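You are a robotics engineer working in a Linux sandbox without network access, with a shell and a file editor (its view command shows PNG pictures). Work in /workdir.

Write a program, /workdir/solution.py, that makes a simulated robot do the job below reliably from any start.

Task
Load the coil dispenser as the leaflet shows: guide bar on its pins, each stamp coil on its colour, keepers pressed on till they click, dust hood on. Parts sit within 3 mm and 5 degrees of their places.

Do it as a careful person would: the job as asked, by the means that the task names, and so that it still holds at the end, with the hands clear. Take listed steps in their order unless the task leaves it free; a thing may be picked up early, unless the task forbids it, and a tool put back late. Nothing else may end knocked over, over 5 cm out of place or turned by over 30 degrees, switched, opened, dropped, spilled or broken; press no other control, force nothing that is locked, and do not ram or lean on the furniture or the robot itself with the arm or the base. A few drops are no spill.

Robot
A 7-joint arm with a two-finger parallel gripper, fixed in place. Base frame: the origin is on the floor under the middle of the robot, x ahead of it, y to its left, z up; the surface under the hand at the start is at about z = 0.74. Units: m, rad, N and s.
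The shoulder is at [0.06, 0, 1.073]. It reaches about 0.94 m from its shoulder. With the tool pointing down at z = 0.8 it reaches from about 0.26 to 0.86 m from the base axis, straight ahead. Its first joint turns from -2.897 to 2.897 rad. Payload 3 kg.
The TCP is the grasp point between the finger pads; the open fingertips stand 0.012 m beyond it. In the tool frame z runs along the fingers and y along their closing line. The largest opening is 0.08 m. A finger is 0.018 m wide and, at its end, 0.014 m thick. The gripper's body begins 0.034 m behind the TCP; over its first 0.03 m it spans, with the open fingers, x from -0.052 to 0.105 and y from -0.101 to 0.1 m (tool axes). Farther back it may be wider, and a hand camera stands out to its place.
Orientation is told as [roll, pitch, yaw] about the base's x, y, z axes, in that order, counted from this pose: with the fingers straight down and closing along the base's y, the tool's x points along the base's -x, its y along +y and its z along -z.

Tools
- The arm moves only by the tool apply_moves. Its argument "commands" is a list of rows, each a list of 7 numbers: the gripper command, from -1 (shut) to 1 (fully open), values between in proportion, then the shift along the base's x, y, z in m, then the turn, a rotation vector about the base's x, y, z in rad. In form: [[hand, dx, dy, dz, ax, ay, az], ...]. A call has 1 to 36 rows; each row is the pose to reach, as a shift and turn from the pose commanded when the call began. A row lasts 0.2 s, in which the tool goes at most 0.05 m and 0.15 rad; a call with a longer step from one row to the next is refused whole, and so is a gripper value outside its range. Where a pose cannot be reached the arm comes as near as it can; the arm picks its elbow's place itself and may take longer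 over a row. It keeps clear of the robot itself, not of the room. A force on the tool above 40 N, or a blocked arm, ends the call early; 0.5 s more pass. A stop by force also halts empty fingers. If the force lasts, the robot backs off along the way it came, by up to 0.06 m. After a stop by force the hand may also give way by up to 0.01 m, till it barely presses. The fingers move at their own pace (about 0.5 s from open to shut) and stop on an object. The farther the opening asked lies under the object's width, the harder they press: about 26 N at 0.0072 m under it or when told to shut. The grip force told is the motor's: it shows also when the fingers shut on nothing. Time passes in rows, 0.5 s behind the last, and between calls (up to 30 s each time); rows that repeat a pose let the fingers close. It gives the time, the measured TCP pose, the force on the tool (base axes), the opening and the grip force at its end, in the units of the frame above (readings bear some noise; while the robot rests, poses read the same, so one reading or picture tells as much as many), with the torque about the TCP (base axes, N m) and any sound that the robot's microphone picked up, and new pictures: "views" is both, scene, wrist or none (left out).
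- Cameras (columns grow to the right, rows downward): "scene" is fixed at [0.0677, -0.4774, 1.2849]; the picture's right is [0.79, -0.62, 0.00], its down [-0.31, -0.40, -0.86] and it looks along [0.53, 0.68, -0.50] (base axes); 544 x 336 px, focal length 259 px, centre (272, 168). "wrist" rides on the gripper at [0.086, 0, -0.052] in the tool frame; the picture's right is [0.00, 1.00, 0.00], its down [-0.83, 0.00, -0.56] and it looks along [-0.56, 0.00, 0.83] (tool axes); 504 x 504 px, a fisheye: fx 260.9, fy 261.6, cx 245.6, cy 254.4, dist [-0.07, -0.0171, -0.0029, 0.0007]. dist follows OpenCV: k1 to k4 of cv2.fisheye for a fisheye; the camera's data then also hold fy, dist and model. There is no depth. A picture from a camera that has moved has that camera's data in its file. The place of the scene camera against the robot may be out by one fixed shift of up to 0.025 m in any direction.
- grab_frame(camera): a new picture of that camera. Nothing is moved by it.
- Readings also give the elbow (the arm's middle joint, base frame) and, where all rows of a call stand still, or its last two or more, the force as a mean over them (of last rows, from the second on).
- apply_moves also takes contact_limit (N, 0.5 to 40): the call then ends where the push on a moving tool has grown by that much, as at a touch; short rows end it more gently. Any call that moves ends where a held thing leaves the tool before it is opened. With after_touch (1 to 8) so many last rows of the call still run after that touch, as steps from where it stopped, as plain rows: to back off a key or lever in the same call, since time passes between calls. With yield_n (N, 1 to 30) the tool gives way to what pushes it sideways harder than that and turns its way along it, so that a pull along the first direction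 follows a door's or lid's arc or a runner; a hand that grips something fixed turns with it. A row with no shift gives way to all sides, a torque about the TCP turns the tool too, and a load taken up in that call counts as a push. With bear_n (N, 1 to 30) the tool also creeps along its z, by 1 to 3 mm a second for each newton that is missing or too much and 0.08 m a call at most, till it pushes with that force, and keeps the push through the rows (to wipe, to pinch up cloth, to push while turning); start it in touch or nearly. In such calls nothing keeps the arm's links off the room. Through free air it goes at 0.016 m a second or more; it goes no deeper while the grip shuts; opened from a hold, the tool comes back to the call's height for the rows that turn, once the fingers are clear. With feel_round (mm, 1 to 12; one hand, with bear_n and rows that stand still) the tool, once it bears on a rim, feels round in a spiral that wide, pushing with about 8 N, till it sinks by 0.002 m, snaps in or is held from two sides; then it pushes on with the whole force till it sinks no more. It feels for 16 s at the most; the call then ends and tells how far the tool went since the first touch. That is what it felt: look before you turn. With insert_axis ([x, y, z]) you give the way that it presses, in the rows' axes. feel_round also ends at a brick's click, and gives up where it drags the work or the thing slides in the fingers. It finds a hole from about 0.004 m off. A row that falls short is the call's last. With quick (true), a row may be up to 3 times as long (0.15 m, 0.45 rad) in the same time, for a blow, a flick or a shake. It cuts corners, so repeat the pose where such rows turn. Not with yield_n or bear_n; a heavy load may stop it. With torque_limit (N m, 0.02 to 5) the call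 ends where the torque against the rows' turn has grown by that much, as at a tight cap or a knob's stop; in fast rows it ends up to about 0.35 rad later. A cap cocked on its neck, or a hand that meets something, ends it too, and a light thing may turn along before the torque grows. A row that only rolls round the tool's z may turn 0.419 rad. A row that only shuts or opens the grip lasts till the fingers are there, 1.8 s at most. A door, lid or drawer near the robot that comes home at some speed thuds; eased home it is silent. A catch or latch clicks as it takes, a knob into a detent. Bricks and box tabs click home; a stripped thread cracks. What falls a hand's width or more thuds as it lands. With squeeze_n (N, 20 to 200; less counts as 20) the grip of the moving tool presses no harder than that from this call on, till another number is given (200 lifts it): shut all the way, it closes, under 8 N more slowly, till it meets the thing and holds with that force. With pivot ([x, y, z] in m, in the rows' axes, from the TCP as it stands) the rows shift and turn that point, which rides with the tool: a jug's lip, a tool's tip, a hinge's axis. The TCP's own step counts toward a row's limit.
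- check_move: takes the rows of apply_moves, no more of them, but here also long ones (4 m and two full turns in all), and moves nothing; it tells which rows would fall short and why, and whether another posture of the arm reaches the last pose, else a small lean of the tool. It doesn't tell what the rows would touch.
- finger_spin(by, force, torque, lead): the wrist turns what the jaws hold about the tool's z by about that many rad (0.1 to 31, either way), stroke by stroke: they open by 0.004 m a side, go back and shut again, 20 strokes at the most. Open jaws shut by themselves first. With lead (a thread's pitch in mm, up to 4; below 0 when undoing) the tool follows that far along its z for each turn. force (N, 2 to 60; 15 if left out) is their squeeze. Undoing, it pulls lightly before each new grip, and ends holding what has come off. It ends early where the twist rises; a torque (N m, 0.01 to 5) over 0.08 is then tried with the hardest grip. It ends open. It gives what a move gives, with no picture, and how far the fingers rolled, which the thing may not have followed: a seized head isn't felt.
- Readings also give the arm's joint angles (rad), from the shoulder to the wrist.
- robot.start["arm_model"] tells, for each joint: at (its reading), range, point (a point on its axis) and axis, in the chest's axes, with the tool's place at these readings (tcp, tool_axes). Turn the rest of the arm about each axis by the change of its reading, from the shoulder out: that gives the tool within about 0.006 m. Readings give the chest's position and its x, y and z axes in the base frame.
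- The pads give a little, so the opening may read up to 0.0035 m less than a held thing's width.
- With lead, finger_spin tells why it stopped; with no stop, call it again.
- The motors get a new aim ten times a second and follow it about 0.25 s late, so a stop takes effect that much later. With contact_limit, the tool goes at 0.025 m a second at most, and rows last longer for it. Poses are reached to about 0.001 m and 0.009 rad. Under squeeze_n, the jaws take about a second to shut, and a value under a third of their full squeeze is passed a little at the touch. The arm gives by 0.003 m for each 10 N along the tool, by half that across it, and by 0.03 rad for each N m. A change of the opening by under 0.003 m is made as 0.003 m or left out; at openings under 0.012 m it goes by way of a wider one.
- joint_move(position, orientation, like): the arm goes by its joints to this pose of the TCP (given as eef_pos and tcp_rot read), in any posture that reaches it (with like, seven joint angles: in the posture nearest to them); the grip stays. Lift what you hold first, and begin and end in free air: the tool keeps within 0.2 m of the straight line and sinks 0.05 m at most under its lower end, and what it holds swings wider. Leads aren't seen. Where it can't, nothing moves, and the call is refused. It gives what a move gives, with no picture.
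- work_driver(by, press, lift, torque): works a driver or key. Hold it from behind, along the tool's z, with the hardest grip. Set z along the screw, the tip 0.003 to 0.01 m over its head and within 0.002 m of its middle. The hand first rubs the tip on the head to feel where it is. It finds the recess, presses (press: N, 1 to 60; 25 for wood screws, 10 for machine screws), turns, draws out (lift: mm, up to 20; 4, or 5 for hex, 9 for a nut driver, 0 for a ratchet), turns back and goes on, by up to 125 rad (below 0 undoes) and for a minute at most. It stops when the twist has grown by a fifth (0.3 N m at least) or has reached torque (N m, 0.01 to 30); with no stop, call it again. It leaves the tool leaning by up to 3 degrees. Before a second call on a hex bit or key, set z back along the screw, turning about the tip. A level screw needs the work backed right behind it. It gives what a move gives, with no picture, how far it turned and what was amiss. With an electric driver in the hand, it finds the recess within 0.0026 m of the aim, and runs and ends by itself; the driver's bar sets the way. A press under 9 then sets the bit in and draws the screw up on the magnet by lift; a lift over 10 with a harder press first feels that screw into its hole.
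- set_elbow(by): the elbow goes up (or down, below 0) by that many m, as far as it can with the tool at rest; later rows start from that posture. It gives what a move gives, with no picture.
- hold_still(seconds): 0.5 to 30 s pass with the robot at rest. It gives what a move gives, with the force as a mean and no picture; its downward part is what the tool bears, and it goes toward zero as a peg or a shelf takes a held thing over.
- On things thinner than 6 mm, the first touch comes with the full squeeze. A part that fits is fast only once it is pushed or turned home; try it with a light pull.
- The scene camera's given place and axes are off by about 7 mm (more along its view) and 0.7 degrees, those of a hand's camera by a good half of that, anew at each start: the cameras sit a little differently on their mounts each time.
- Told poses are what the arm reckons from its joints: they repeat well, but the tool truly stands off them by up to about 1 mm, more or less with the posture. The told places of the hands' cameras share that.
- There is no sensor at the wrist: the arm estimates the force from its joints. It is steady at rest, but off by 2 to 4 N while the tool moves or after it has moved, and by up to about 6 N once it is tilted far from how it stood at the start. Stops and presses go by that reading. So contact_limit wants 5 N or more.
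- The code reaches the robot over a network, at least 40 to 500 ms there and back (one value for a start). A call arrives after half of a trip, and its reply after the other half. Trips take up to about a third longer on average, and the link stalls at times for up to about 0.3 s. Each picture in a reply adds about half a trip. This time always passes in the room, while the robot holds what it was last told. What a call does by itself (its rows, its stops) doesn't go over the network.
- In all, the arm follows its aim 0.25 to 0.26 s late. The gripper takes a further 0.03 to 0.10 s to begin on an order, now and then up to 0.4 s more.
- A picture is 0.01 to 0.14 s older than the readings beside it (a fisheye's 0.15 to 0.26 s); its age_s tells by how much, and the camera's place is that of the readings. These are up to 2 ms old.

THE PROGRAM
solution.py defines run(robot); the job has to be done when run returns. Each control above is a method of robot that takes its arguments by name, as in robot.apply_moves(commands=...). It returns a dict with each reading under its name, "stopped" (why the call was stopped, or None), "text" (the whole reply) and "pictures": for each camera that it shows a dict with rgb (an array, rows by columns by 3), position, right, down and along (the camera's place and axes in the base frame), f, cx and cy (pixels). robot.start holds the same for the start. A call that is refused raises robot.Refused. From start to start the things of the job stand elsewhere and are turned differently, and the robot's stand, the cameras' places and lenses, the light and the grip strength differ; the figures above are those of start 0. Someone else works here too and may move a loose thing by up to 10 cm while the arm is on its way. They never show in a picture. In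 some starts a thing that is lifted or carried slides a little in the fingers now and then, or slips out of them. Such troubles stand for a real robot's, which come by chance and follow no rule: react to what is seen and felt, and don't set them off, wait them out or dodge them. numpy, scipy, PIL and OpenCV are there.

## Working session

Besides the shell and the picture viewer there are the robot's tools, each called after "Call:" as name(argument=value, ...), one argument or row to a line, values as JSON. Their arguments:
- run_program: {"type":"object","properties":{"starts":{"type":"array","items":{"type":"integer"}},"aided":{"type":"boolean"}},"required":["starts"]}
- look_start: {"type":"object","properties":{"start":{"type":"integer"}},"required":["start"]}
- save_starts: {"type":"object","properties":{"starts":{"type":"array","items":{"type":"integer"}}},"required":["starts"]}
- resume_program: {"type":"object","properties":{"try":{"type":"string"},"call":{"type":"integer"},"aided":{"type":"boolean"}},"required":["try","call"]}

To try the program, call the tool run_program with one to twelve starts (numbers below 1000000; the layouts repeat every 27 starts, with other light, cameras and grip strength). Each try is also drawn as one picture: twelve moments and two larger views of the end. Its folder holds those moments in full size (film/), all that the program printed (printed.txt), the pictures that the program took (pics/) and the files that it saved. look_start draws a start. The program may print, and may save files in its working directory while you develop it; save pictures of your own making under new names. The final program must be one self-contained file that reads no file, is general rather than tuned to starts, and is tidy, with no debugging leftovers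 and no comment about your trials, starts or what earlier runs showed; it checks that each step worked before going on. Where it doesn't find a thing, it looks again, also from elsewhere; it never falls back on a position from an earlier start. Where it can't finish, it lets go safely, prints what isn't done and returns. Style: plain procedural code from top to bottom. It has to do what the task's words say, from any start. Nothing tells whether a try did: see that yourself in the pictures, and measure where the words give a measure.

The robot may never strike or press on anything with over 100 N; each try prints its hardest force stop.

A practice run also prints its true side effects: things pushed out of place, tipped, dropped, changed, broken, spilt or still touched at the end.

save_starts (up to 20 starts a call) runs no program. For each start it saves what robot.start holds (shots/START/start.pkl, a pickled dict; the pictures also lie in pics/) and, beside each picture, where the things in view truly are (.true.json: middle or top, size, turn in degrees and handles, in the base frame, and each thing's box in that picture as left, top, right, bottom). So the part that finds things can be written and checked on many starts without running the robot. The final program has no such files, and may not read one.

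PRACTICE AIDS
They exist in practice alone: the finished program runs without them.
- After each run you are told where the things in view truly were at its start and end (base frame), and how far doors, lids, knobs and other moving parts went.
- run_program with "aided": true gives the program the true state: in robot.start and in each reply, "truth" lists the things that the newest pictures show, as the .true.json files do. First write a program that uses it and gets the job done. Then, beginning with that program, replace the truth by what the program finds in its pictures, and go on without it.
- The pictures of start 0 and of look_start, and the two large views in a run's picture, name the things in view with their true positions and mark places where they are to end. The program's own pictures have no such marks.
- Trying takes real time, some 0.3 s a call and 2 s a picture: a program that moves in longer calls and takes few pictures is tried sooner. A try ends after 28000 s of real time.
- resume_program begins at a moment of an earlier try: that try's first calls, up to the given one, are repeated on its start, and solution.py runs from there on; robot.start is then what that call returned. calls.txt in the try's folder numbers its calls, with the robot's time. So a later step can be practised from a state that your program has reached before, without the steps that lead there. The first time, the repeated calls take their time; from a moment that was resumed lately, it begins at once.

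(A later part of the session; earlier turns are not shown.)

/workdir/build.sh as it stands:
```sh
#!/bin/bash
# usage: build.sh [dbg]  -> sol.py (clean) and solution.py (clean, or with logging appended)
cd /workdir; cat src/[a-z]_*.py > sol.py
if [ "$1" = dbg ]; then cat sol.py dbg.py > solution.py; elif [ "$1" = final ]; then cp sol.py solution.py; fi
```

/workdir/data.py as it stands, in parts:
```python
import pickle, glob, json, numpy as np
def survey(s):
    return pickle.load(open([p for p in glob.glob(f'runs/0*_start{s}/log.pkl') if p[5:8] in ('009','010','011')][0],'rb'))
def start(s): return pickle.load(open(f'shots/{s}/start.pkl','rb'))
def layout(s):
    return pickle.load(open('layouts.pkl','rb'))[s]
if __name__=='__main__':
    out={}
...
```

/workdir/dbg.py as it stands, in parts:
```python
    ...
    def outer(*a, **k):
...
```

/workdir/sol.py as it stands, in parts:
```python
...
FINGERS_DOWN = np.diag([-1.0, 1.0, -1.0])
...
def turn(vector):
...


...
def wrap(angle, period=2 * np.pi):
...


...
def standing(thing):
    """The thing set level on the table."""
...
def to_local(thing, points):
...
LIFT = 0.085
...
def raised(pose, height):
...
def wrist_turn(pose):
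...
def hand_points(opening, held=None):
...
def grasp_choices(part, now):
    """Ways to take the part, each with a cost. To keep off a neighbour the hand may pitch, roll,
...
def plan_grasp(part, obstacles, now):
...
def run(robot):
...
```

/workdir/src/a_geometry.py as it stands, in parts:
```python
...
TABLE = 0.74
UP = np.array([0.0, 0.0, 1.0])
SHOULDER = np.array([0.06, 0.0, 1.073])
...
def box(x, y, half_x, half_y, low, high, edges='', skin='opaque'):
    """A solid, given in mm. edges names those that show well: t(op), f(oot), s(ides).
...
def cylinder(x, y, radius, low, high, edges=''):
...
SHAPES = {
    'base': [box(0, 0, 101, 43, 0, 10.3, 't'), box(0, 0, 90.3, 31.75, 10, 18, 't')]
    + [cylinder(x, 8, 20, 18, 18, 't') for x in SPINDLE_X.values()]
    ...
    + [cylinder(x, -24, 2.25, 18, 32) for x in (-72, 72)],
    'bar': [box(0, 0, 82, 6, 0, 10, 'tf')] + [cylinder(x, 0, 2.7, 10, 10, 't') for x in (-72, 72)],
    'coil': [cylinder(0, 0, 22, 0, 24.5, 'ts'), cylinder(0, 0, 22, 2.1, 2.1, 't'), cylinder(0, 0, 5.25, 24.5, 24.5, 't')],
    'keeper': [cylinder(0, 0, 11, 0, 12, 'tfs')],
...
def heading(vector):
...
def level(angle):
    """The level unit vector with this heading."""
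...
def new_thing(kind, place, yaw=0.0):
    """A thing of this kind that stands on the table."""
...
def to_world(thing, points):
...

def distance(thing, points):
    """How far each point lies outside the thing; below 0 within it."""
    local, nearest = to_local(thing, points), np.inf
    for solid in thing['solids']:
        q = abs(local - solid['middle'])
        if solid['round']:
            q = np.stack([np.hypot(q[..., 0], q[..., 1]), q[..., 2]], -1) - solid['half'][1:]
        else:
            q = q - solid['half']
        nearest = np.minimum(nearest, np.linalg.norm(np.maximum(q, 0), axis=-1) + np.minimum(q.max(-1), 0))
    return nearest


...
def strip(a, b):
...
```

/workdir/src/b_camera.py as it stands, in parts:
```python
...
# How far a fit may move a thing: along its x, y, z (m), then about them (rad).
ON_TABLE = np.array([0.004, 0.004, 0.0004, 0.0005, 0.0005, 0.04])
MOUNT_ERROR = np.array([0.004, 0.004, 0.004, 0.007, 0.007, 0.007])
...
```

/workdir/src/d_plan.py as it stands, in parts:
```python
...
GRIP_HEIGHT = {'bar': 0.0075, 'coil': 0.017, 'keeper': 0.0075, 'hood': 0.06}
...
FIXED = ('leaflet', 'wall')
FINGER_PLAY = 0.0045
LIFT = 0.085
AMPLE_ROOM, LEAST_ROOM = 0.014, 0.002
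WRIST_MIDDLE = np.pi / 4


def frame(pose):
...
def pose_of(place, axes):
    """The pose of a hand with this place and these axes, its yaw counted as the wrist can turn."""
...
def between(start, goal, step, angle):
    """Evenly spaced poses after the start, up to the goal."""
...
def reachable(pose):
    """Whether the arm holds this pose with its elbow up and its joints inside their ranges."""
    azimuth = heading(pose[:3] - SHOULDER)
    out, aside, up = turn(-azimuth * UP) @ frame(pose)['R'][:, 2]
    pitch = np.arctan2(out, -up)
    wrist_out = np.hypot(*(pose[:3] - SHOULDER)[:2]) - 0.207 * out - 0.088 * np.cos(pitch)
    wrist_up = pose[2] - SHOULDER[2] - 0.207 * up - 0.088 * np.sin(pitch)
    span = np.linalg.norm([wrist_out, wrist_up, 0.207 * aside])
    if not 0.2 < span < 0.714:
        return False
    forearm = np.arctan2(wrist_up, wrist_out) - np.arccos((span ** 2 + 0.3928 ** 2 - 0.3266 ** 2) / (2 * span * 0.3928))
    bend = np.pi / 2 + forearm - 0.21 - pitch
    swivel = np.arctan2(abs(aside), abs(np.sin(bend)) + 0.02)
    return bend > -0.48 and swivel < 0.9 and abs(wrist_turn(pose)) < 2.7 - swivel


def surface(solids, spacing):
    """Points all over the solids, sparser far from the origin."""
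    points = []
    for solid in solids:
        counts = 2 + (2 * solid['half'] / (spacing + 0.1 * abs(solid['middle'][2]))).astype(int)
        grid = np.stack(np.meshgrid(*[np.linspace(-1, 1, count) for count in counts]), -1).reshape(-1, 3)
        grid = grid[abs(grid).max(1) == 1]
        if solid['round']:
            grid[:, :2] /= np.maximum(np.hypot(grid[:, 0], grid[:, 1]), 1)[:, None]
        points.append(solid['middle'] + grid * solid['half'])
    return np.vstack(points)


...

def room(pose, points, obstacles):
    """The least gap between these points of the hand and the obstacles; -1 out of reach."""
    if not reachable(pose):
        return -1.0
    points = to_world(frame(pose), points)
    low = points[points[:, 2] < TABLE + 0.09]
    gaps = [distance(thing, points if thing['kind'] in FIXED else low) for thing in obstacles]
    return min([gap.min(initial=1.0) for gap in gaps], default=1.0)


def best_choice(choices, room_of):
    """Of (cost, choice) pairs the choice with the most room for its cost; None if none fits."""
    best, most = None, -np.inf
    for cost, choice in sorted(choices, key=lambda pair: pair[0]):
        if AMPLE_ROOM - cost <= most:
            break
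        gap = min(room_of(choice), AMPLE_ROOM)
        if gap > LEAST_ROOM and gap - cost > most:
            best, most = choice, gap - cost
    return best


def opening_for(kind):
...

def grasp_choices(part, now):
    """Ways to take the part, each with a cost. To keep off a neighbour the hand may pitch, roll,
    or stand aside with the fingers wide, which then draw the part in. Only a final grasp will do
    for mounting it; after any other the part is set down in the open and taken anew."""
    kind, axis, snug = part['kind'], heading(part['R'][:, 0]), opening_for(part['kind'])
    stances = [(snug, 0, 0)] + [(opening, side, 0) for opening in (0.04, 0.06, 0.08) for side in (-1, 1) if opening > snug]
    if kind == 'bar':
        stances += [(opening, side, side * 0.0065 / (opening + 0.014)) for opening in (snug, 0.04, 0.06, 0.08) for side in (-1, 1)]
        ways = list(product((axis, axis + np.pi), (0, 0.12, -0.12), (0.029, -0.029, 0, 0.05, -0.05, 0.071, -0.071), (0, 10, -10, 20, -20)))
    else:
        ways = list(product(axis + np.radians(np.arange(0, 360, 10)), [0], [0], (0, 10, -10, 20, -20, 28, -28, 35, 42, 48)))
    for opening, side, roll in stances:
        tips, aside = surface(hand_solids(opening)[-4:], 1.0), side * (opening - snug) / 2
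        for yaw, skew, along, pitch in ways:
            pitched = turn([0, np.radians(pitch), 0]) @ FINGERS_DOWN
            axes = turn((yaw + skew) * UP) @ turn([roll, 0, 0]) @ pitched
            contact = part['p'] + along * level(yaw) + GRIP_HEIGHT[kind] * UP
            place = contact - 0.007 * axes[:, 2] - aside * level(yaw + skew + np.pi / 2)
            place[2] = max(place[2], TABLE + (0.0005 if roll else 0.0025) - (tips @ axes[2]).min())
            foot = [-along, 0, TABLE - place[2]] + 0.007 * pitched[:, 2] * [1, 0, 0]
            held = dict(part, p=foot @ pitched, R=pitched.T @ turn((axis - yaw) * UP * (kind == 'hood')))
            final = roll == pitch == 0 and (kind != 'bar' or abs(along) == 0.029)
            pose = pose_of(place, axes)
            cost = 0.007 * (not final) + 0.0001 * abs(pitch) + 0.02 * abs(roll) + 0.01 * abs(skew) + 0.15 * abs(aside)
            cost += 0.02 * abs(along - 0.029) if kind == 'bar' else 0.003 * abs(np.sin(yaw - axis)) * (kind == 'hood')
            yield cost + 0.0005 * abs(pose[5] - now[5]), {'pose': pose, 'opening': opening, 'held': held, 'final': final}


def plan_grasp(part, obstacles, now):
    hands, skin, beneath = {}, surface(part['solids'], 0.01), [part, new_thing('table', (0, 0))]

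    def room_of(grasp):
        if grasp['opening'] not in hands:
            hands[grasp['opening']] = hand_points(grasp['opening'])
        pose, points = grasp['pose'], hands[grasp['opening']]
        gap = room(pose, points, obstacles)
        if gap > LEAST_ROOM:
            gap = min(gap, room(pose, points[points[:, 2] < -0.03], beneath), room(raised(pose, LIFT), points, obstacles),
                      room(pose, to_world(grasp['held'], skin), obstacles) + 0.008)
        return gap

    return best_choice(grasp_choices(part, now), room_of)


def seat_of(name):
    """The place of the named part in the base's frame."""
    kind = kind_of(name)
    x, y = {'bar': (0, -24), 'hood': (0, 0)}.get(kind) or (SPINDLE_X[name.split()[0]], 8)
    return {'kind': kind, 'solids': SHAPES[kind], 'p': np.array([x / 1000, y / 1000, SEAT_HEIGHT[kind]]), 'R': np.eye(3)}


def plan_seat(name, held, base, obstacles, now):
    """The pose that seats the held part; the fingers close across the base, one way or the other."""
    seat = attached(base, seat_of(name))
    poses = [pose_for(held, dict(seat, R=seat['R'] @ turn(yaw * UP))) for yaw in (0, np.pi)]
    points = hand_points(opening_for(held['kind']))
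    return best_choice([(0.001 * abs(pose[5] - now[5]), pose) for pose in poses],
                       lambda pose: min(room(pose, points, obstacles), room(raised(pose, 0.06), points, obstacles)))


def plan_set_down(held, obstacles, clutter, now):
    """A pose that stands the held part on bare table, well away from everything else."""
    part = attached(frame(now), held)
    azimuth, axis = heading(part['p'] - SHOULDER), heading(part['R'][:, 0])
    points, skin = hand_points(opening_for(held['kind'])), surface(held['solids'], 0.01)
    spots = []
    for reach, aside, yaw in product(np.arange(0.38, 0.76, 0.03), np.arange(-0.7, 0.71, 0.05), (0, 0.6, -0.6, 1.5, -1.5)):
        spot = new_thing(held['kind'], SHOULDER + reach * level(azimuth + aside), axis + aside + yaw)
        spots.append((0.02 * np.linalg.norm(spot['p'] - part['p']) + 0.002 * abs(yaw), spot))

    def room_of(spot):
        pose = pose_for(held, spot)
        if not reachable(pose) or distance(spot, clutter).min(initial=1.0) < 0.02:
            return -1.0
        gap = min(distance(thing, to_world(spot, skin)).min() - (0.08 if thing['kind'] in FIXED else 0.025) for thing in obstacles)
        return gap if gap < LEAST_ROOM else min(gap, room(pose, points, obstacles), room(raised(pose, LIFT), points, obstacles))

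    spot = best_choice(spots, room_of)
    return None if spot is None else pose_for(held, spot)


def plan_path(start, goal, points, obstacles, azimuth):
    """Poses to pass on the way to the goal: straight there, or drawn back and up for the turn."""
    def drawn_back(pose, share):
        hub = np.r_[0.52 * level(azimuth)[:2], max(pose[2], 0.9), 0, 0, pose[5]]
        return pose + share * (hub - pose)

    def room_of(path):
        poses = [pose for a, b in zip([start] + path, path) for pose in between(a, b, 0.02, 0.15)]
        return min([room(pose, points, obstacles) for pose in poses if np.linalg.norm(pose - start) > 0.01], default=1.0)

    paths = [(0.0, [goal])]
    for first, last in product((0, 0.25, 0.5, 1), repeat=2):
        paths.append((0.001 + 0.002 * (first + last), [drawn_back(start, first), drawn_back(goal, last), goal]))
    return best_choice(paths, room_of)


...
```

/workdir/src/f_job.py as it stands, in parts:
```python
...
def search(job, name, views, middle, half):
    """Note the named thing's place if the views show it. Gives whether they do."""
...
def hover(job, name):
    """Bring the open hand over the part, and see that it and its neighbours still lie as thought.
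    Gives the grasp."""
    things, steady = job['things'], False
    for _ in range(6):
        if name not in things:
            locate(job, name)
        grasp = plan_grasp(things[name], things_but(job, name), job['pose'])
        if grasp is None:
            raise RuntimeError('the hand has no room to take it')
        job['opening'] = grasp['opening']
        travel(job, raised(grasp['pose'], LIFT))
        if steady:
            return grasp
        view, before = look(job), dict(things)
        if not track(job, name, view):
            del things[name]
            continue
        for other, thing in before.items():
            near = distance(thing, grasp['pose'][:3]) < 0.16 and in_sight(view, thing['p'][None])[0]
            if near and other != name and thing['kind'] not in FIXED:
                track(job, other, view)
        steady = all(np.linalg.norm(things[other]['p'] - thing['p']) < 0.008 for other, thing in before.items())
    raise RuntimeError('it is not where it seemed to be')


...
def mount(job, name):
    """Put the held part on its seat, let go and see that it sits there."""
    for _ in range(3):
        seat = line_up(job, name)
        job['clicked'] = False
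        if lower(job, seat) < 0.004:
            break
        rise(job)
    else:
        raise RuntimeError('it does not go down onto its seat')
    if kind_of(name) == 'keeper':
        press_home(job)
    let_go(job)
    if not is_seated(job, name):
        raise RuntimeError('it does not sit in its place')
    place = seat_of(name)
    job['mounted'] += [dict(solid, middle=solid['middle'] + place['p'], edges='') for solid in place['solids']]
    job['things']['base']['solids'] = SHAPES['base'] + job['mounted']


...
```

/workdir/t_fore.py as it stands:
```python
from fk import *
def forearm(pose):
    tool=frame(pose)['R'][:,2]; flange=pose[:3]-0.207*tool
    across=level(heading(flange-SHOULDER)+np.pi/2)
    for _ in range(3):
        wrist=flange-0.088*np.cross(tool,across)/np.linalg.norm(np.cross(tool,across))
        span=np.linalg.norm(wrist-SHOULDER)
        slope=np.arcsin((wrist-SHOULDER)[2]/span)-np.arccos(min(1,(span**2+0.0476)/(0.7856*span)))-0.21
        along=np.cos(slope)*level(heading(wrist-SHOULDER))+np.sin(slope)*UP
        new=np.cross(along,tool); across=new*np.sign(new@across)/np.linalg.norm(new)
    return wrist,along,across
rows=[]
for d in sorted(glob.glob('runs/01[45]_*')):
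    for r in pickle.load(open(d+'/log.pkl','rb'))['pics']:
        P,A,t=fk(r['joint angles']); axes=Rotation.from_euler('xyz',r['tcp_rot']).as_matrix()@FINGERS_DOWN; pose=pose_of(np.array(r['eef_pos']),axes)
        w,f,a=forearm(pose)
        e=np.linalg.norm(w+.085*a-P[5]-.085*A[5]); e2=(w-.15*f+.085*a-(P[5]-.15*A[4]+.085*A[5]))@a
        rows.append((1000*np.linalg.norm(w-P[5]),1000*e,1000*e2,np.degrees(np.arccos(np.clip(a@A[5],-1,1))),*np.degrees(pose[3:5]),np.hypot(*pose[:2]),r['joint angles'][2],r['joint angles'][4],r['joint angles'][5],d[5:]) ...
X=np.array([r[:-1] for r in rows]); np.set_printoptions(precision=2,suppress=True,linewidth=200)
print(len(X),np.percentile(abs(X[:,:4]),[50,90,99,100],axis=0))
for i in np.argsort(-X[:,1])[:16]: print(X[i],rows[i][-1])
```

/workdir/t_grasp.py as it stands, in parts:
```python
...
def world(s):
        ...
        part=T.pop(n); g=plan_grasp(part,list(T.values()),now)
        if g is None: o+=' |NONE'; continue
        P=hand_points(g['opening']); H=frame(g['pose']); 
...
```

View /workdir/v/a.png

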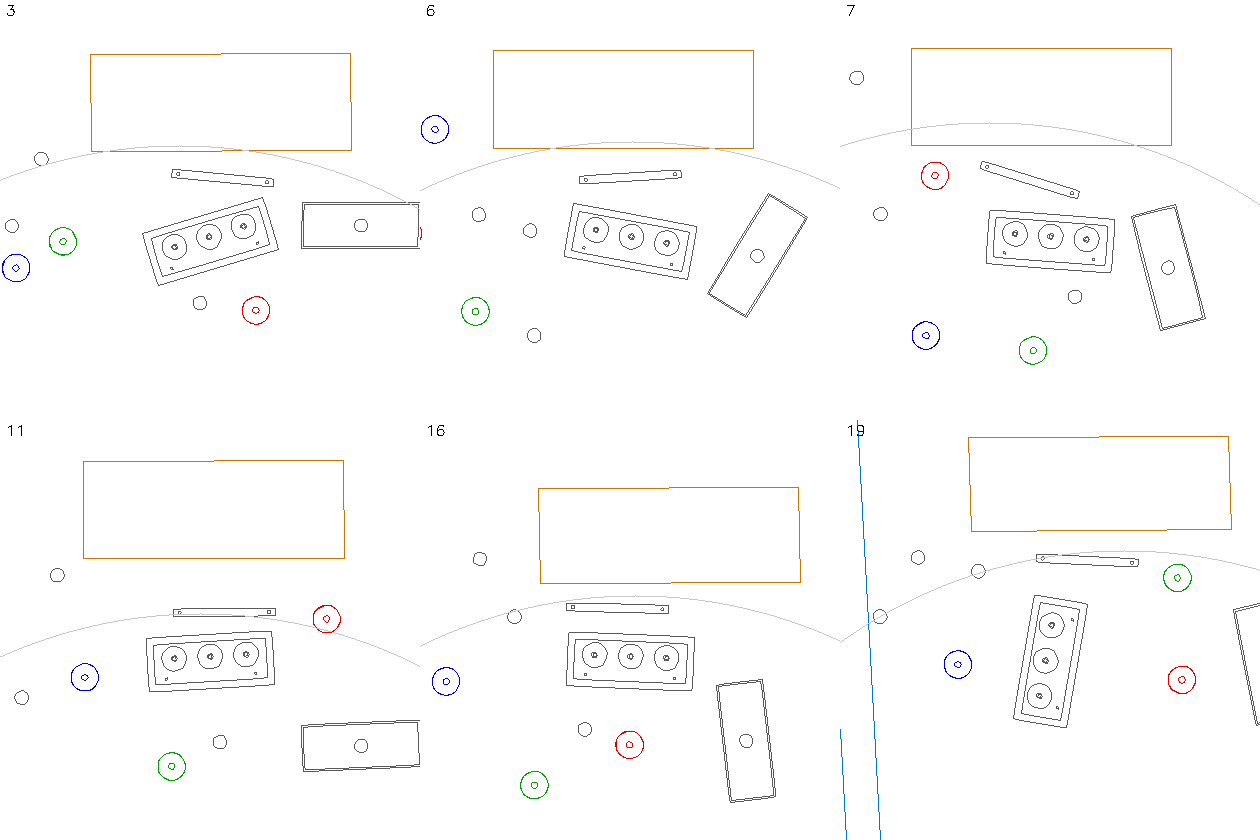

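```bash
cd /workdir && python - <<'EOF'
import re
def sub(path, old, new, count=1):
    s=open(path).read(); assert s.count(old)>=1,(path,old); open(path,'w').write(s.replace(old,new,count))
sub('src/a_geometry.py',"[box(0, 0, 101, 43, 0, 10.3, 't'), box(0, 0, 90.3, 31.75, 10, 18, 't')]","[box(0, 0, 101, 43, 2, 10.2, 'tf'), box(0, 0, 90.3, 31.75, 10.2, 17.7, 't')]")
sub('src/a_geometry.py',"[box(0, 0, 82, 6, 0, 10, 'tf')] + [cylinder(x, 0, 2.7, 10, 10, 't') for x in (-72, 72)]","[box(0, 0, 82, 6, 0, 9.5, 'tf')] + [cylinder(x, 0, 2.9, 9.5, 9.5, 't') for x in (-72, 72)]")
sub('src/a_geometry.py',"[cylinder(0, 0, 22, 0, 24.5, 'ts'), cylinder(0, 0, 22, 2.1, 2.1, 't'), cylinder(0, 0, 5.25, 24.5, 24.5, 't')]","[cylinder(0, 0, 22.2, 0, 25, 'ts'), cylinder(0, 0, 22, 2.1, 2.1, 't'), cylinder(0, 0, 5.25, 25, 25, 't')]")
sub('src/b_camera.py',"[0.004, 0.004, 0.0004, 0.0005, 0.0005, 0.04]","[0.004, 0.004, 0.0002, 0.0005, 0.0005, 0.04]")
sub('src/f_job.py',"""    job['mounted'] += [dict(solid, middle=solid['middle'] + place['p'], edges='') for solid in place['solids']]
""","""    job['mounted'].append(dict(place['solids'][0], middle=place['solids'][0]['middle'] + place['p'], edges='t'))
""")
sub('src/d_plan.py',"def surface(solids, spacing):",'''def forearm(pose):
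    """The middles of balls of FOREARM_RADIUS that hold the forearm, which bulges to the left."""
    tool = frame(pose)['R'][:, 2]
    flange = pose[:3] - 0.207 * tool - SHOULDER
    hinge = level(heading(flange) + np.pi / 2)
    for _ in range(3):
        wrist = flange - 0.088 * np.cross(tool, hinge)
        along = forearm_axis(wrist)
        across = np.cross(flange - wrist + 0.384 * along, tool)
        hinge = across / np.copysign(np.linalg.norm(across), across @ hinge)
    return SHOULDER + wrist + np.outer([0.08, 0.065, 0.055, 0.045, 0.02, 0], hinge) - np.outer(0.05 * np.arange(6), along)


def forearm_axis(wrist):
    """The forearm's direction, elbow up, for this place of the wrist counted from the shoulder."""
    span = np.linalg.norm(wrist)
    slope = np.arcsin(wrist[2] / span) - np.arccos(min(1.0, (span ** 2 + 0.3928 ** 2 - 0.3266 ** 2) / (2 * span * 0.3928))) - 0.21
    return np.cos(slope) * level(heading(wrist)) + np.sin(slope) * UP


def surface(solids, spacing):''')
sub('src/d_plan.py',"""    return min([gap.min(initial=1.0) for gap in gaps], default=1.0)
""","""    gaps += [distance(thing, forearm(pose)) - FOREARM_RADIUS for thing in obstacles if thing['kind'] == 'wall']
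    return min([gap.min(initial=1.0) for gap in gaps], default=1.0)
""")
sub('src/d_plan.py',"WRIST_MIDDLE = np.pi / 4\n","WRIST_MIDDLE = np.pi / 4\nFOREARM_RADIUS = 0.07\n")
EOF
./build.sh; OMP_NUM_THREADS=1 python t_grasp.py
```

```text
 0 |40 s29 |34 w80 |16 |24 |40 w40 |40 |31 w80 |80 14.9s
 1 |30 s29 |12 r-0 p48 |14 |55 |16 |27 |24 |99 16.8s
 2 |31 s29 |23 |42 |35 r0 p20 |20 |18 w60 |44 |99 15.4s
 3 |2 r11 p10 s68 |34 |14 r0 p28 w60 |46 |14 |19 r-0 p28 |21 w80 |69 44.7s
 4 |23 s29 |43 |16 r0 p35 |60 |17 w60 |17 |46 |99 7.4s
 5 |19 w60 s29 |52 |53 |51 |28 |41 w80 |55 r0 p-20 |99 9.3s
 6 |2 r5 p10 w60 s26 |21 r-0 p-20 w60 |23 r0 p35 |43 |17 |55 |32 |86 30.9s
 7 |4 r-0 p10 s68 |29 |95 |58 |NONE |15 |47 |75 22.8s
 8 |14 w80 s29 |24 |34 |13 r0 p28 w80 |31 r-0 p-20 |57 |82 |74 11.7s
 9 |20 s29 |48 |20 |14 |34 r-0 p35 |68 |16 |57 7.4s
10 |12 w80 s29 |32 |55 |63 |43 |39 w80 |52 |99 9.1s
11 |3 r0 p0 s50 |24 w80 |40 |49 |23 r0 p35 |28 |39 w80 |99 18.2s
12 |16 s-29 |17 |25 |20 |14 w60 |35 r-0 p-20 |17 |99 9.5s
13 |13 r-4 p10 w80 s67 |15 |39 |90 |19 |22 |18 w80 |92 14.8s
14 |5 r11 p-0 s70 |81 |39 |46 |9 |15 w60 |48 |66 18.6s
15 |14 w40 s29 |23 r-0 p-10 |29 |39 |60 |39 r0 p20 w40 |51 |91 6.7s
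16 |NONE |23 |39 |71 |21 |16 r-0 p42 w80 |15 |99 22.1s
17 |19 w80 s29 |22 |16 r0 p-20 |48 |45 |26 |14 |99 12.5s
18 |9 w60 s29 |38 |34 w80 |55 |33 |26 |24 |92 9.3s
19 |4 w80 s29 |14 |36 |21 |26 r-0 p28 |36 |15 r0 p48 w80 |99 20.8s
20 |12 s-29 |55 |24 r0 p48 |43 |46 |29 |54 |72 13.1s
21 |14 s29 |46 |57 |43 r-0 p-20 |20 |15 |16 |99 8.6s
22 |14 s29 |36 w80 |15 |18 |31 |15 |19 |99 8.1s
23 |22 w60 s29 |20 |31 |49 |36 r-0 p-20 |26 |26 |99 10.7s
24 |17 s29 |35 |64 |42 |7 w80 |57 |19 |91 8.9s
25 |15 w80 s29 |30 |52 |26 r0 p-20 |15 |29 r-0 p35 w40 |33 |99 13.2s
26 |16 w60 s-29 |33 |41 |24 |23 |79 |18 |99 7.4s
```

```bash
cd /workdir && top -bn1 | head -12 | tail -6; cat > t_prof.py <<'EOF'
from t_grasp import *
import cProfile,pstats
T=world(16); now=np.array([.5,0,.9,0,0,heading(T['base']['p'])]); part=T.pop('bar')
print(len(hand_points(.08)),len(list(grasp_choices(part,now))))
cProfile.run('plan_grasp(part,list(T.values()),now)','/tmp/prof'); pstats.Stats('/tmp/prof').sort_stats('cumtime').print_stats(12)
EOF
OMP_NUM_THREADS=1 python t_prof.py | cut -c1-150 | grep -v '^$'
```

```text
  PID USER      PR  NI    VIRT    RES    SHR S  %CPU  %MEM     TIME+ COMMAND
    1 root      10 -10   61884  11224   9148 S   0.0   0.3   0:21.68 process_a+
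    2 root      20   0       0      0      0 S   0.0   0.0   0:00.01 kthreadd
    3 root      20   0       0      0      0 S   0.0   0.0   0:00.00 pool_work+
    4 root       0 -20       0      0      0 I   0.0   0.0   0:00.00 kworker/R+
    5 root       0 -20       0      0      0 I   0.0   0.0   0:00.00 kworker/R+
1932 3150
Thu Dec 24 15:43:47 2026    /tmp/prof
         2580117 function calls (2570667 primitive calls) in 12.725 seconds
   Ordered by: cumulative time
   List reduced from 109 to 12 due to restriction <12>
   ncalls  tottime  percall  cumtime  percall filename:lineno(function)
        1    0.000    0.000   12.725   12.725 {built-in method builtins.exec}
        1    0.000    0.000   12.724   12.724 <string>:1(<module>)
        1    0.000    0.000   12.724   12.724 /workdir/sol.py:665(plan_grasp)
        1    0.011    0.011   12.723   12.723 /workdir/sol.py:621(best_choice)
     3150    0.013    0.000   11.502    0.004 /workdir/sol.py:668(room_of)
     3150    0.118    0.000   11.481    0.004 /workdir/sol.py:610(room)
    17325    2.618    0.000    9.096    0.001 /workdir/sol.py:104(distance)
   127682    5.073    0.000    5.073    0.000 {method 'reduce' of 'numpy.ufunc' objects}
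    53657    0.047    0.000    3.591    0.000 {method 'max' of 'numpy.ndarray' objects}
     1575    0.137    0.000    1.342    0.001 /workdir/sol.py:572(forearm)
```

```bash
cd /workdir && cat > ed.py <<'EOF'
def sub(path, old, new, count=1):
    path='src/'+path if '/' not in path else path
    s=open(path).read(); assert s.count(old)>=1,(path,old); open(path,'w').write(s.replace(old,new,count))
def fn(path, name, new):
    """replace a whole top-level function"""
    import re
    path='src/'+path if '/' not in path else path
    s=open(path).read(); m=re.search(r'^def %s\(.*?(?=^\S|\Z)'%name,s[0:],re.S|re.M)
    i=s.index('def %s('%name) if s.startswith('def %s('%name) else s.index('\ndef %s('%name)+1
    m=re.search(r'\n\n\n(?=\S)|\n*\Z',s[i:]); j=i+m.start()
    open(path,'w').write(s[:i]+new.strip('\n')+s[j:] if new else s[:i]+s[j:].lstrip('\n'))
EOF
python - <<'EOF'
from ed import *
fn('a_geometry.py','distance','''
def distance(thing, points):
    """How far each point lies outside the thing; below 0 within it."""
    local, nearest = thing['R'].T @ (points - thing['p']).reshape(-1, 3).T, np.inf
    for solid in thing['solids']:
        offset = abs(local - solid['middle'][:, None])
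        if solid['round']:
            offset = np.array([np.sqrt(offset[0] ** 2 + offset[1] ** 2), offset[2]])
        beyond = offset - solid['half'][-len(offset):, None]
        nearest = np.minimum(nearest, np.sqrt((np.maximum(beyond, 0) ** 2).sum(0)) + np.minimum(beyond.max(0), 0))
    return nearest
''')
fn('d_plan.py','room','''
def room(pose, points, obstacles):
    """The least gap between these points of the hand and the obstacles; below 0 if there is none
    or the pose is out of reach."""
    if not reachable(pose):
        return -1.0
    points, gap = to_world(frame(pose), points), 1.0
    low = points[points[:, 2] < TABLE + 0.09]
    for thing in obstacles:
        if gap > 0 and thing['kind'] in FIXED:
            gap = min(gap, distance(thing, points).min())
        elif gap > 0 and len(low) and np.linalg.norm(thing['p'] - pose[:3]) < 0.3:
            gap = min(gap, distance(thing, low).min())
        if gap > 0 and thing['kind'] == 'wall':
            gap = min(gap, distance(thing, forearm(pose)).min() - FOREARM_RADIUS)
    return gap
''')
sub('d_plan.py',"[part, new_thing('table', (0, 0))]","[part, new_thing('table', part['p'])]")
sub('f_job.py',"near = distance(thing, grasp['pose'][:3]) < 0.16","near = distance(thing, grasp['pose'][:3])[0] < 0.16")
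EOF
./build.sh; OMP_NUM_THREADS=1 python t_prof.py | cut -c1-150 | grep -v '^$' | head -14
```

```text
1932 3150
Thu Dec 24 15:44:16 2026    /tmp/prof
         868014 function calls (858564 primitive calls) in 5.137 seconds
   Ordered by: cumulative time
   List reduced from 105 to 12 due to restriction <12>
   ncalls  tottime  percall  cumtime  percall filename:lineno(function)
        1    0.001    0.001    5.137    5.137 {built-in method builtins.exec}
        1    0.001    0.001    5.137    5.137 <string>:1(<module>)
        1    0.000    0.000    5.136    5.136 /workdir/sol.py:670(plan_grasp)
        1    0.019    0.019    5.135    5.135 /workdir/sol.py:626(best_choice)
     3150    0.014    0.000    3.537    0.001 /workdir/sol.py:673(room_of)
     3150    0.177    0.000    3.514    0.001 /workdir/sol.py:609(room)
     3297    1.376    0.000    1.860    0.001 /workdir/sol.py:104(distance)
   9451/1    0.013    0.000    1.576    1.576 {built-in method builtins.sorted}
```

```bash
cd /workdir && cat > t_k7.py <<'EOF'
from t_grasp import *
import sol
T=world(7); now=np.array([.5,0,.9,0,0,heading(T['base']['p'])]); part=T.pop('red keeper'); L=T['leaflet']
print(part['p'],to_local(standing(L),part['p']),np.hypot(*(part['p']-SHOULDER)[:2]),np.degrees(heading(part['p']-SHOULDER)-heading(L['R'][:,0])), to_local(T['wall'],part['p']))
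def info(pose):
    azimuth = heading(pose[:3] - SHOULDER)
    out, aside, up = turn(-azimuth * UP) @ frame(pose)['R'][:, 2]
    pitch = np.arctan2(out, -up)
    wrist_out = np.hypot(*(pose[:3] - SHOULDER)[:2]) - 0.207 * out - 0.088 * np.cos(pitch)
    wrist_up = pose[2] - SHOULDER[2] - 0.207 * up - 0.088 * np.sin(pitch)
    span = np.linalg.norm([wrist_out, wrist_up, 0.207 * aside])
    forearm = np.arctan2(wrist_up, wrist_out) - np.arccos(min(1,(span ** 2 + 0.3928 ** 2 - 0.3266 ** 2) / (2 * span * 0.3928)))
    bend = np.pi / 2 + forearm - 0.21 - pitch
    swivel = np.arctan2(abs(aside), abs(np.sin(bend)) + 0.02)
    return span,bend,swivel,wrist_turn(pose)
sol.reachable=lambda p:True
rows=[]; H={}
for cost,g in grasp_choices(part,now):
    i=info(g['pose'])
    if i[0]<0.722 and abs(i[3])<2.86:
        P=H.setdefault(g['opening'],hand_points(g['opening'])) if g['opening'] not in H else H[g['opening']]
        R=frame(g['pose'])['R']
        rows.append((1000*room(g['pose'],P,[L]),1000*room(raised(g['pose'],LIFT),P,[L]),1000*room(g['pose'],P,[T['wall']]),1000*room(g['pose'],P[P[:,2]<-.03],[new_thing('table',part['p'])]),*i,1000*g['opening'],np.degrees(np.arcsin(R[2,0])),np.degrees(heading(R[:,2])-heading(L['R'][:,0]))))
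X=np.array(rows); np.set_printoptions(precision=3,suppress=True,linewidth=200)
print('leaf leafup wall table span bend swivel turn open pitch heading'); print(X[np.argsort(-X[:,:4].min(1))][:14])
EOF
OMP_NUM_THREADS=1 python t_k7.py
```

```text
[0.916 0.219 0.74 ] [0.10826443 0.29751848 0.        ] 0.8835705970662447 14.009474322653823 [ 0.36192477 -0.16442447  0.        ]
leaf leafup wall table span bend swivel turn open pitch heading
[[ 11.108  11.103  39.116  16.087   0.721   0.338   0.482   2.078  80.     42.     -0.341]
 [ 11.138  11.133  39.172   8.685   0.72    0.2     0.752   2.077  80.     48.     -0.341]
 [  1.138   1.133  49.171   8.685   0.717   0.123   0.945   2.088  60.     48.     -0.341]
 [  1.108   1.103  49.115  16.087   0.718   0.279   0.539   2.088  60.     42.     -0.341]
 [  0.029   4.523  42.94   24.528   0.719   0.441   0.132   2.252  80.     35.      9.659]
 [ -1.267   4.161  44.034  16.087   0.713   0.193   0.317   2.252  80.     42.      9.659]
 [ -2.122   3.511  44.937   8.685   0.711   0.041   0.901   2.252  80.     48.      9.659]
 [ -8.112   5.112  49.685   8.685   0.721   0.23    0.894   1.929  31.     48.    -10.341]
 [ -8.85   -4.941  52.767  24.528   0.718   0.415   0.125   2.263  60.     35.      9.659]
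 [ -8.862  -3.413  59.171   8.685   0.714   0.084   1.067   2.099  40.     48.     -0.341]
 [ -8.891  -6.764  59.114  16.087   0.715   0.234   0.593   2.099  40.     42.     -0.341]
 [ -8.927  -8.932  59.046  24.528   0.721   0.491   0.288   2.1    40.     35.     -0.341]
 [ -8.989   1.95   50.73   16.087   0.721   0.367   0.632   1.929  31.     42.    -10.341]
 [ -9.438  -1.686  49.349  24.528   0.714   0.366   0.108   2.427  80.     35.     19.659]]
```

```bash
cd /workdir && python - <<'EOF'
from ed import *
fn('d_plan.py','grasp_choices','''
def grasp_choices(part, now):
    """Ways to take the part, each with a cost. To keep off a neighbour the hand may pitch, roll,
    or stand aside with the fingers wide, which then draw the part in."""
    kind, axis, snug = part['kind'], heading(part['R'][:, 0]), opening_for(part['kind'])
    stances = [(snug, 0, 0)] + [(opening, side, 0) for opening in (0.04, 0.06, 0.08) for side in (-1, 1) if opening > snug]
    if kind == 'bar':
        stances += [(opening, side, side * 0.0065 / (opening + 0.014)) for opening in (snug, 0.04, 0.06, 0.08) for side in (-1, 1)]
        places = [0] + [side * along for along in (BAR_GRIP, 0.014, 0.043, 0.057, 0.071) for side in (-1, 1)]
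        ways = product((axis, axis + np.pi), (0, 0.12, -0.12), places, (0, 10, -10, 20, -20))
    else:
        ways = product(axis + np.radians(np.arange(0, 360, 5)), [0], [0], (0, 10, -10, 20, -20, 28, -28, 35, 40, 44, 48))
    middle = heading(part['p'] - SHOULDER) + WRIST_MIDDLE
    for (yaw, skew, along, pitch), (opening, side, roll) in product(ways, stances):
        aside = side * (opening - snug) / 2
        cost = 0.007 * (not will_mount(kind, along, pitch, roll)) + 0.0001 * abs(pitch) + 0.02 * abs(roll) + 0.01 * abs(skew)
        cost += 0.02 * abs(along - BAR_GRIP) if kind == 'bar' else 0.003 * abs(np.sin(yaw - axis)) * (kind == 'hood')
        cost += 0.15 * abs(aside) + 0.0005 * abs(middle + wrap(yaw - middle) - now[5])
        yield cost, (opening, aside, along, yaw, skew, pitch, roll)


def will_mount(kind, along, pitch, roll):
    """Whether a grasp will do for mounting; after any other the part is set down in the open
    and taken anew."""
    return roll == pitch == 0 and (kind != 'bar' or abs(along) == BAR_GRIP)


def grasp_at(part, opening, aside, along, yaw, skew, pitch, roll):
    """The hand's pose for one way of taking the part, and how the part will lie in it."""
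    kind, floor = part['kind'], part['p'][2]
    pitched = turn([0, np.radians(pitch), 0]) @ FINGERS_DOWN
    axes = turn((yaw + skew) * UP) @ turn([roll, 0, 0]) @ pitched
    contact = part['p'] + along * level(yaw) + GRIP_HEIGHT[kind] * UP
    place = contact - 0.007 * axes[:, 2] - aside * level(yaw + skew + np.pi / 2)
    tips = abs(axes[2]) @ [0.009, opening / 2 + 0.014, 0.012]
    place[2] = max(place[2], floor + tips + (0.0005 if roll else 0.0025))
    foot = [-along, 0, floor - place[2]] + 0.007 * pitched[:, 2] * [1, 0, 0]
    held = dict(part, p=foot @ pitched, R=pitched.T @ turn((heading(part['R'][:, 0]) - yaw) * UP * (kind == 'hood')))
    return {'pose': pose_of(place, axes), 'opening': opening, 'held': held, 'final': will_mount(kind, along, pitch, roll)}
''')
fn('d_plan.py','plan_grasp','''
def plan_grasp(part, obstacles, now):
    hands = {opening: hand_points(opening) for opening in (opening_for(part['kind']), 0.04, 0.06, 0.08)}
    skin, beneath = surface(part['solids'], 0.01), [part, new_thing('table', part['p'])]

    def room_of(way):
        grasp = grasp_at(part, *way)
        pose, points = grasp['pose'], hands[grasp['opening']]
        gap = room(pose, points, obstacles)
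        if gap > LEAST_ROOM:
            gap = min(gap, room(pose, points[points[:, 2] < -0.03], beneath), room(raised(pose, LIFT), points, obstacles),
                      room(pose, to_world(grasp['held'], skin), obstacles) + 0.008)
        return gap

    way, gap = best_choice(grasp_choices(part, now), room_of)
    return way and dict(grasp_at(part, *way), gap=gap)


def plan_shove(bar, obstacles, now):
    """A pose from which the shut fingers push a wedged bar along its length to where it can be taken."""
    points, skin, shoves = hand_points(0), surface(bar['solids'], 0.01), []
    for way, length in product(heading(bar['R'][:, 0]) + np.array([0, np.pi]), (0.05, 0.1, 0.15)):
        lane = np.vstack([to_world(bar, skin) + step * level(way) for step in np.linspace(0.01, length, 5)])
        free = min(distance(thing, lane).min() for thing in obstacles) > 0.005
        grasp = free and plan_grasp(dict(bar, p=bar['p'] + length * level(way)), obstacles, now)
        for side, pitch in product((-1, 1), (0, 0.15, -0.15, 0.3, -0.3)) if grasp else ():
            axes = turn((way + side * np.pi / 2) * UP) @ turn([0, pitch, 0]) @ FINGERS_DOWN
            pose = pose_of(bar['p'] - 0.104 * level(way) + 0.008 * UP - 0.007 * axes[:, 2], axes)
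            end = pose + np.r_[(length + 0.008) * level(way), 0, 0, 0]
            shove = {'pose': pose, 'end': end, 'opening': 0.0, 'left at': bar['p'] + length * level(way)}
            shoves.append((0.03 * length + 0.005 * abs(pitch) + 0.5 * (AMPLE_ROOM - grasp['gap']), shove))

    def room_of(shove):
        poses = [raised(shove['pose'], LIFT), shove['pose'], *between(shove['pose'], shove['end'], 0.01, 1), raised(shove['end'], LIFT)]
        return min(room(pose, points, obstacles) for pose in poses)

    return best_choice(shoves, room_of)[0]
''')
fn('d_plan.py','best_choice','''
def best_choice(choices, room_of):
    """Of (cost, choice) pairs the choice with the most room for its cost, and that room; None if none fits."""
    best, most = (None, 0.0), -np.inf
    for cost, choice in sorted(choices, key=lambda pair: pair[0]):
        if AMPLE_ROOM - cost <= most:
            break
        gap = min(room_of(choice), AMPLE_ROOM)
        if gap > LEAST_ROOM and gap - cost > most:
            best, most = (choice, gap), gap - cost
    return best
''')
sub('d_plan.py',"room(raised(pose, 0.06), points, obstacles)))","room(raised(pose, 0.06), points, obstacles)))[0]")
sub('d_plan.py',"spot = best_choice(spots, room_of)","spot = best_choice(spots, room_of)[0]")
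sub('d_plan.py',"return best_choice(paths, room_of)","return best_choice(paths, room_of)[0]")
sub('d_plan.py',"FINGER_PLAY = 0.0045\n","FINGER_PLAY = 0.0045\nBAR_GRIP = 0.029\n")
sub('d_plan.py',"0.2 < span < 0.714","0.2 < span < 0.7165")
sub('/workdir/t_grasp.py',"""        if g is None: o+=' |NONE'; continue""","""        if g is None or (n=='bar' and g['gap']<.0045):
            sh=plan_shove(part,list(T.values()),now) if n=='bar' else None
            o+=' |SHOVE'+('%.0f,%.0f'%(1000*np.linalg.norm(sh['end']-sh['pose']),1000*room(sh['pose'],hand_points(0),list(T.values()))) if sh else '-none')
        if g is None: o+=' |NONE'; continue""")
EOF
./build.sh; OMP_NUM_THREADS=1 python t_grasp.py
```

```text
 0 |40 s29 |34 w80 |16 |18 |40 w40 |40 |31 w80 |80 2.5s
 1 |30 s29 |15 r0 p44 |14 |56 |16 |30 |24 |99 2.2s
 2 |31 s29 |23 |42 |35 r0 p20 |20 |14 w40 |40 |99 2.3s
 3 |SHOVE58,12 |2 r11 p10 s68 |34 |14 r0 p28 w60 |46 |14 |19 r-0 p28 |21 w80 |69 62.7s
 4 |23 s29 |40 |16 r0 p35 |60 |17 w60 |17 |46 |99 1.9s
 5 |19 w60 s29 |55 |53 |51 |27 |41 w80 |55 r0 p-20 |99 2.7s
 6 |SHOVE58,17 |2 r5 p10 w60 s26 |19 r0 p-20 |16 r-0 p35 |45 |17 |55 |32 |86 41.7s
 7 |SHOVE58,9 |4 r-0 p10 s68 |28 |89 |53 |SHOVE-none |NONE |15 |42 |75 16.4s
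 8 |14 w80 s29 |24 |34 |18 r-0 p28 w60 |31 r-0 p-20 |58 |82 |74 3.7s
 9 |20 s29 |48 |20 |14 |26 r-0 p35 |68 |16 |57 1.6s
10 |12 w80 s29 |32 |62 |63 |43 |39 w80 |52 |99 2.9s
11 |5 r0 p0 s71 |24 w80 |40 |49 |23 r0 p35 |28 |39 w80 |99 7.4s
12 |16 s-29 |17 |25 |15 |15 w60 |32 r-0 p-20 |17 |99 4.1s
13 |13 r-4 p10 w80 s67 |15 |42 |90 |16 |21 |16 w60 |92 6.8s
14 |5 r11 p-0 s70 |79 |39 |46 |9 |14 w40 |48 |66 7.6s
15 |14 w40 s29 |17 r-0 p-10 |29 |39 |60 |56 r0 p-20 |51 |91 1.2s
16 |SHOVE58,6 |NONE |24 |39 |65 |14 |18 r-0 p40 w60 |15 |99 32.7s
17 |19 w80 s29 |22 |16 r0 p-20 |48 |46 |19 |22 |99 2.7s
18 |9 w60 s29 |38 |34 w80 |53 |33 |19 |24 |92 2.0s
19 |SHOVE-none |4 w80 s29 |15 |36 |21 |26 r-0 p28 |36 |8 r-0 p40 w80 |99 27.1s
20 |12 s-29 |55 |21 r0 p44 w60 |43 |46 |29 |54 |72 2.9s
21 |14 s29 |46 |58 |41 r-0 p-20 |18 |15 |24 |99 1.6s
22 |14 s29 |36 w80 |14 |15 |23 |15 |19 |99 1.5s
23 |22 w60 s29 |20 |34 |51 |36 r-0 p-20 |19 |18 |99 2.6s
24 |17 s29 |35 |64 |44 |7 w80 |57 |19 |91 2.3s
25 |15 w80 s29 |32 |53 |26 r0 p-20 |15 |30 r-0 p35 |36 |99 3.8s
26 |16 w60 s-29 |33 |41 |24 |24 |79 |18 |99 0.4s
```

```bash
cd /workdir && sed -i 's/^for cost,g in grasp_choices(part,now):/for cost,g in grasp_choices(part,now):\n    g=grasp_at(part,*g)/' t_k7.py && OMP_NUM_THREADS=1 python t_k7.py | head -12
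```

```text
[0.916 0.219 0.74 ] [0.10826443 0.29751848 0.        ] 0.8835705970662447 14.009474322653823 [ 0.36192477 -0.16442447  0.        ]
leaf leafup wall table span bend swivel turn open pitch heading
[[11.118 11.113 39.135 13.632  0.72   0.292  0.555  2.078 80.    44.    -0.341]
 [11.138 11.133 39.172  8.685  0.72   0.2    0.752  2.077 80.    48.    -0.341]
 [ 5.497  7.616 40.941 18.525  0.718  0.307  0.362  2.165 80.    40.     4.659]
 [ 5.208  7.498 41.268 13.632  0.716  0.186  0.573  2.165 80.    44.     4.659]
 [ 4.949  7.399 41.587  8.685  0.715  0.087  0.922  2.165 80.    48.     4.659]
 [ 3.325  4.423 42.224  8.685  0.722  0.214  0.838  2.001 60.    48.    -5.341]
 [ 3.023  3.111 42.54  13.632  0.722  0.306  0.644  2.001 60.    44.    -5.341]
 [ 1.138  1.133 49.171  8.685  0.717  0.123  0.945  2.088 60.    48.    -0.341]
 [ 1.118  1.113 49.134 13.632  0.717  0.22   0.657  2.088 60.    44.    -0.341]
 [ 1.098  1.093 49.096 18.525  0.719  0.357  0.431  2.089 60.    40.    -0.341]
```

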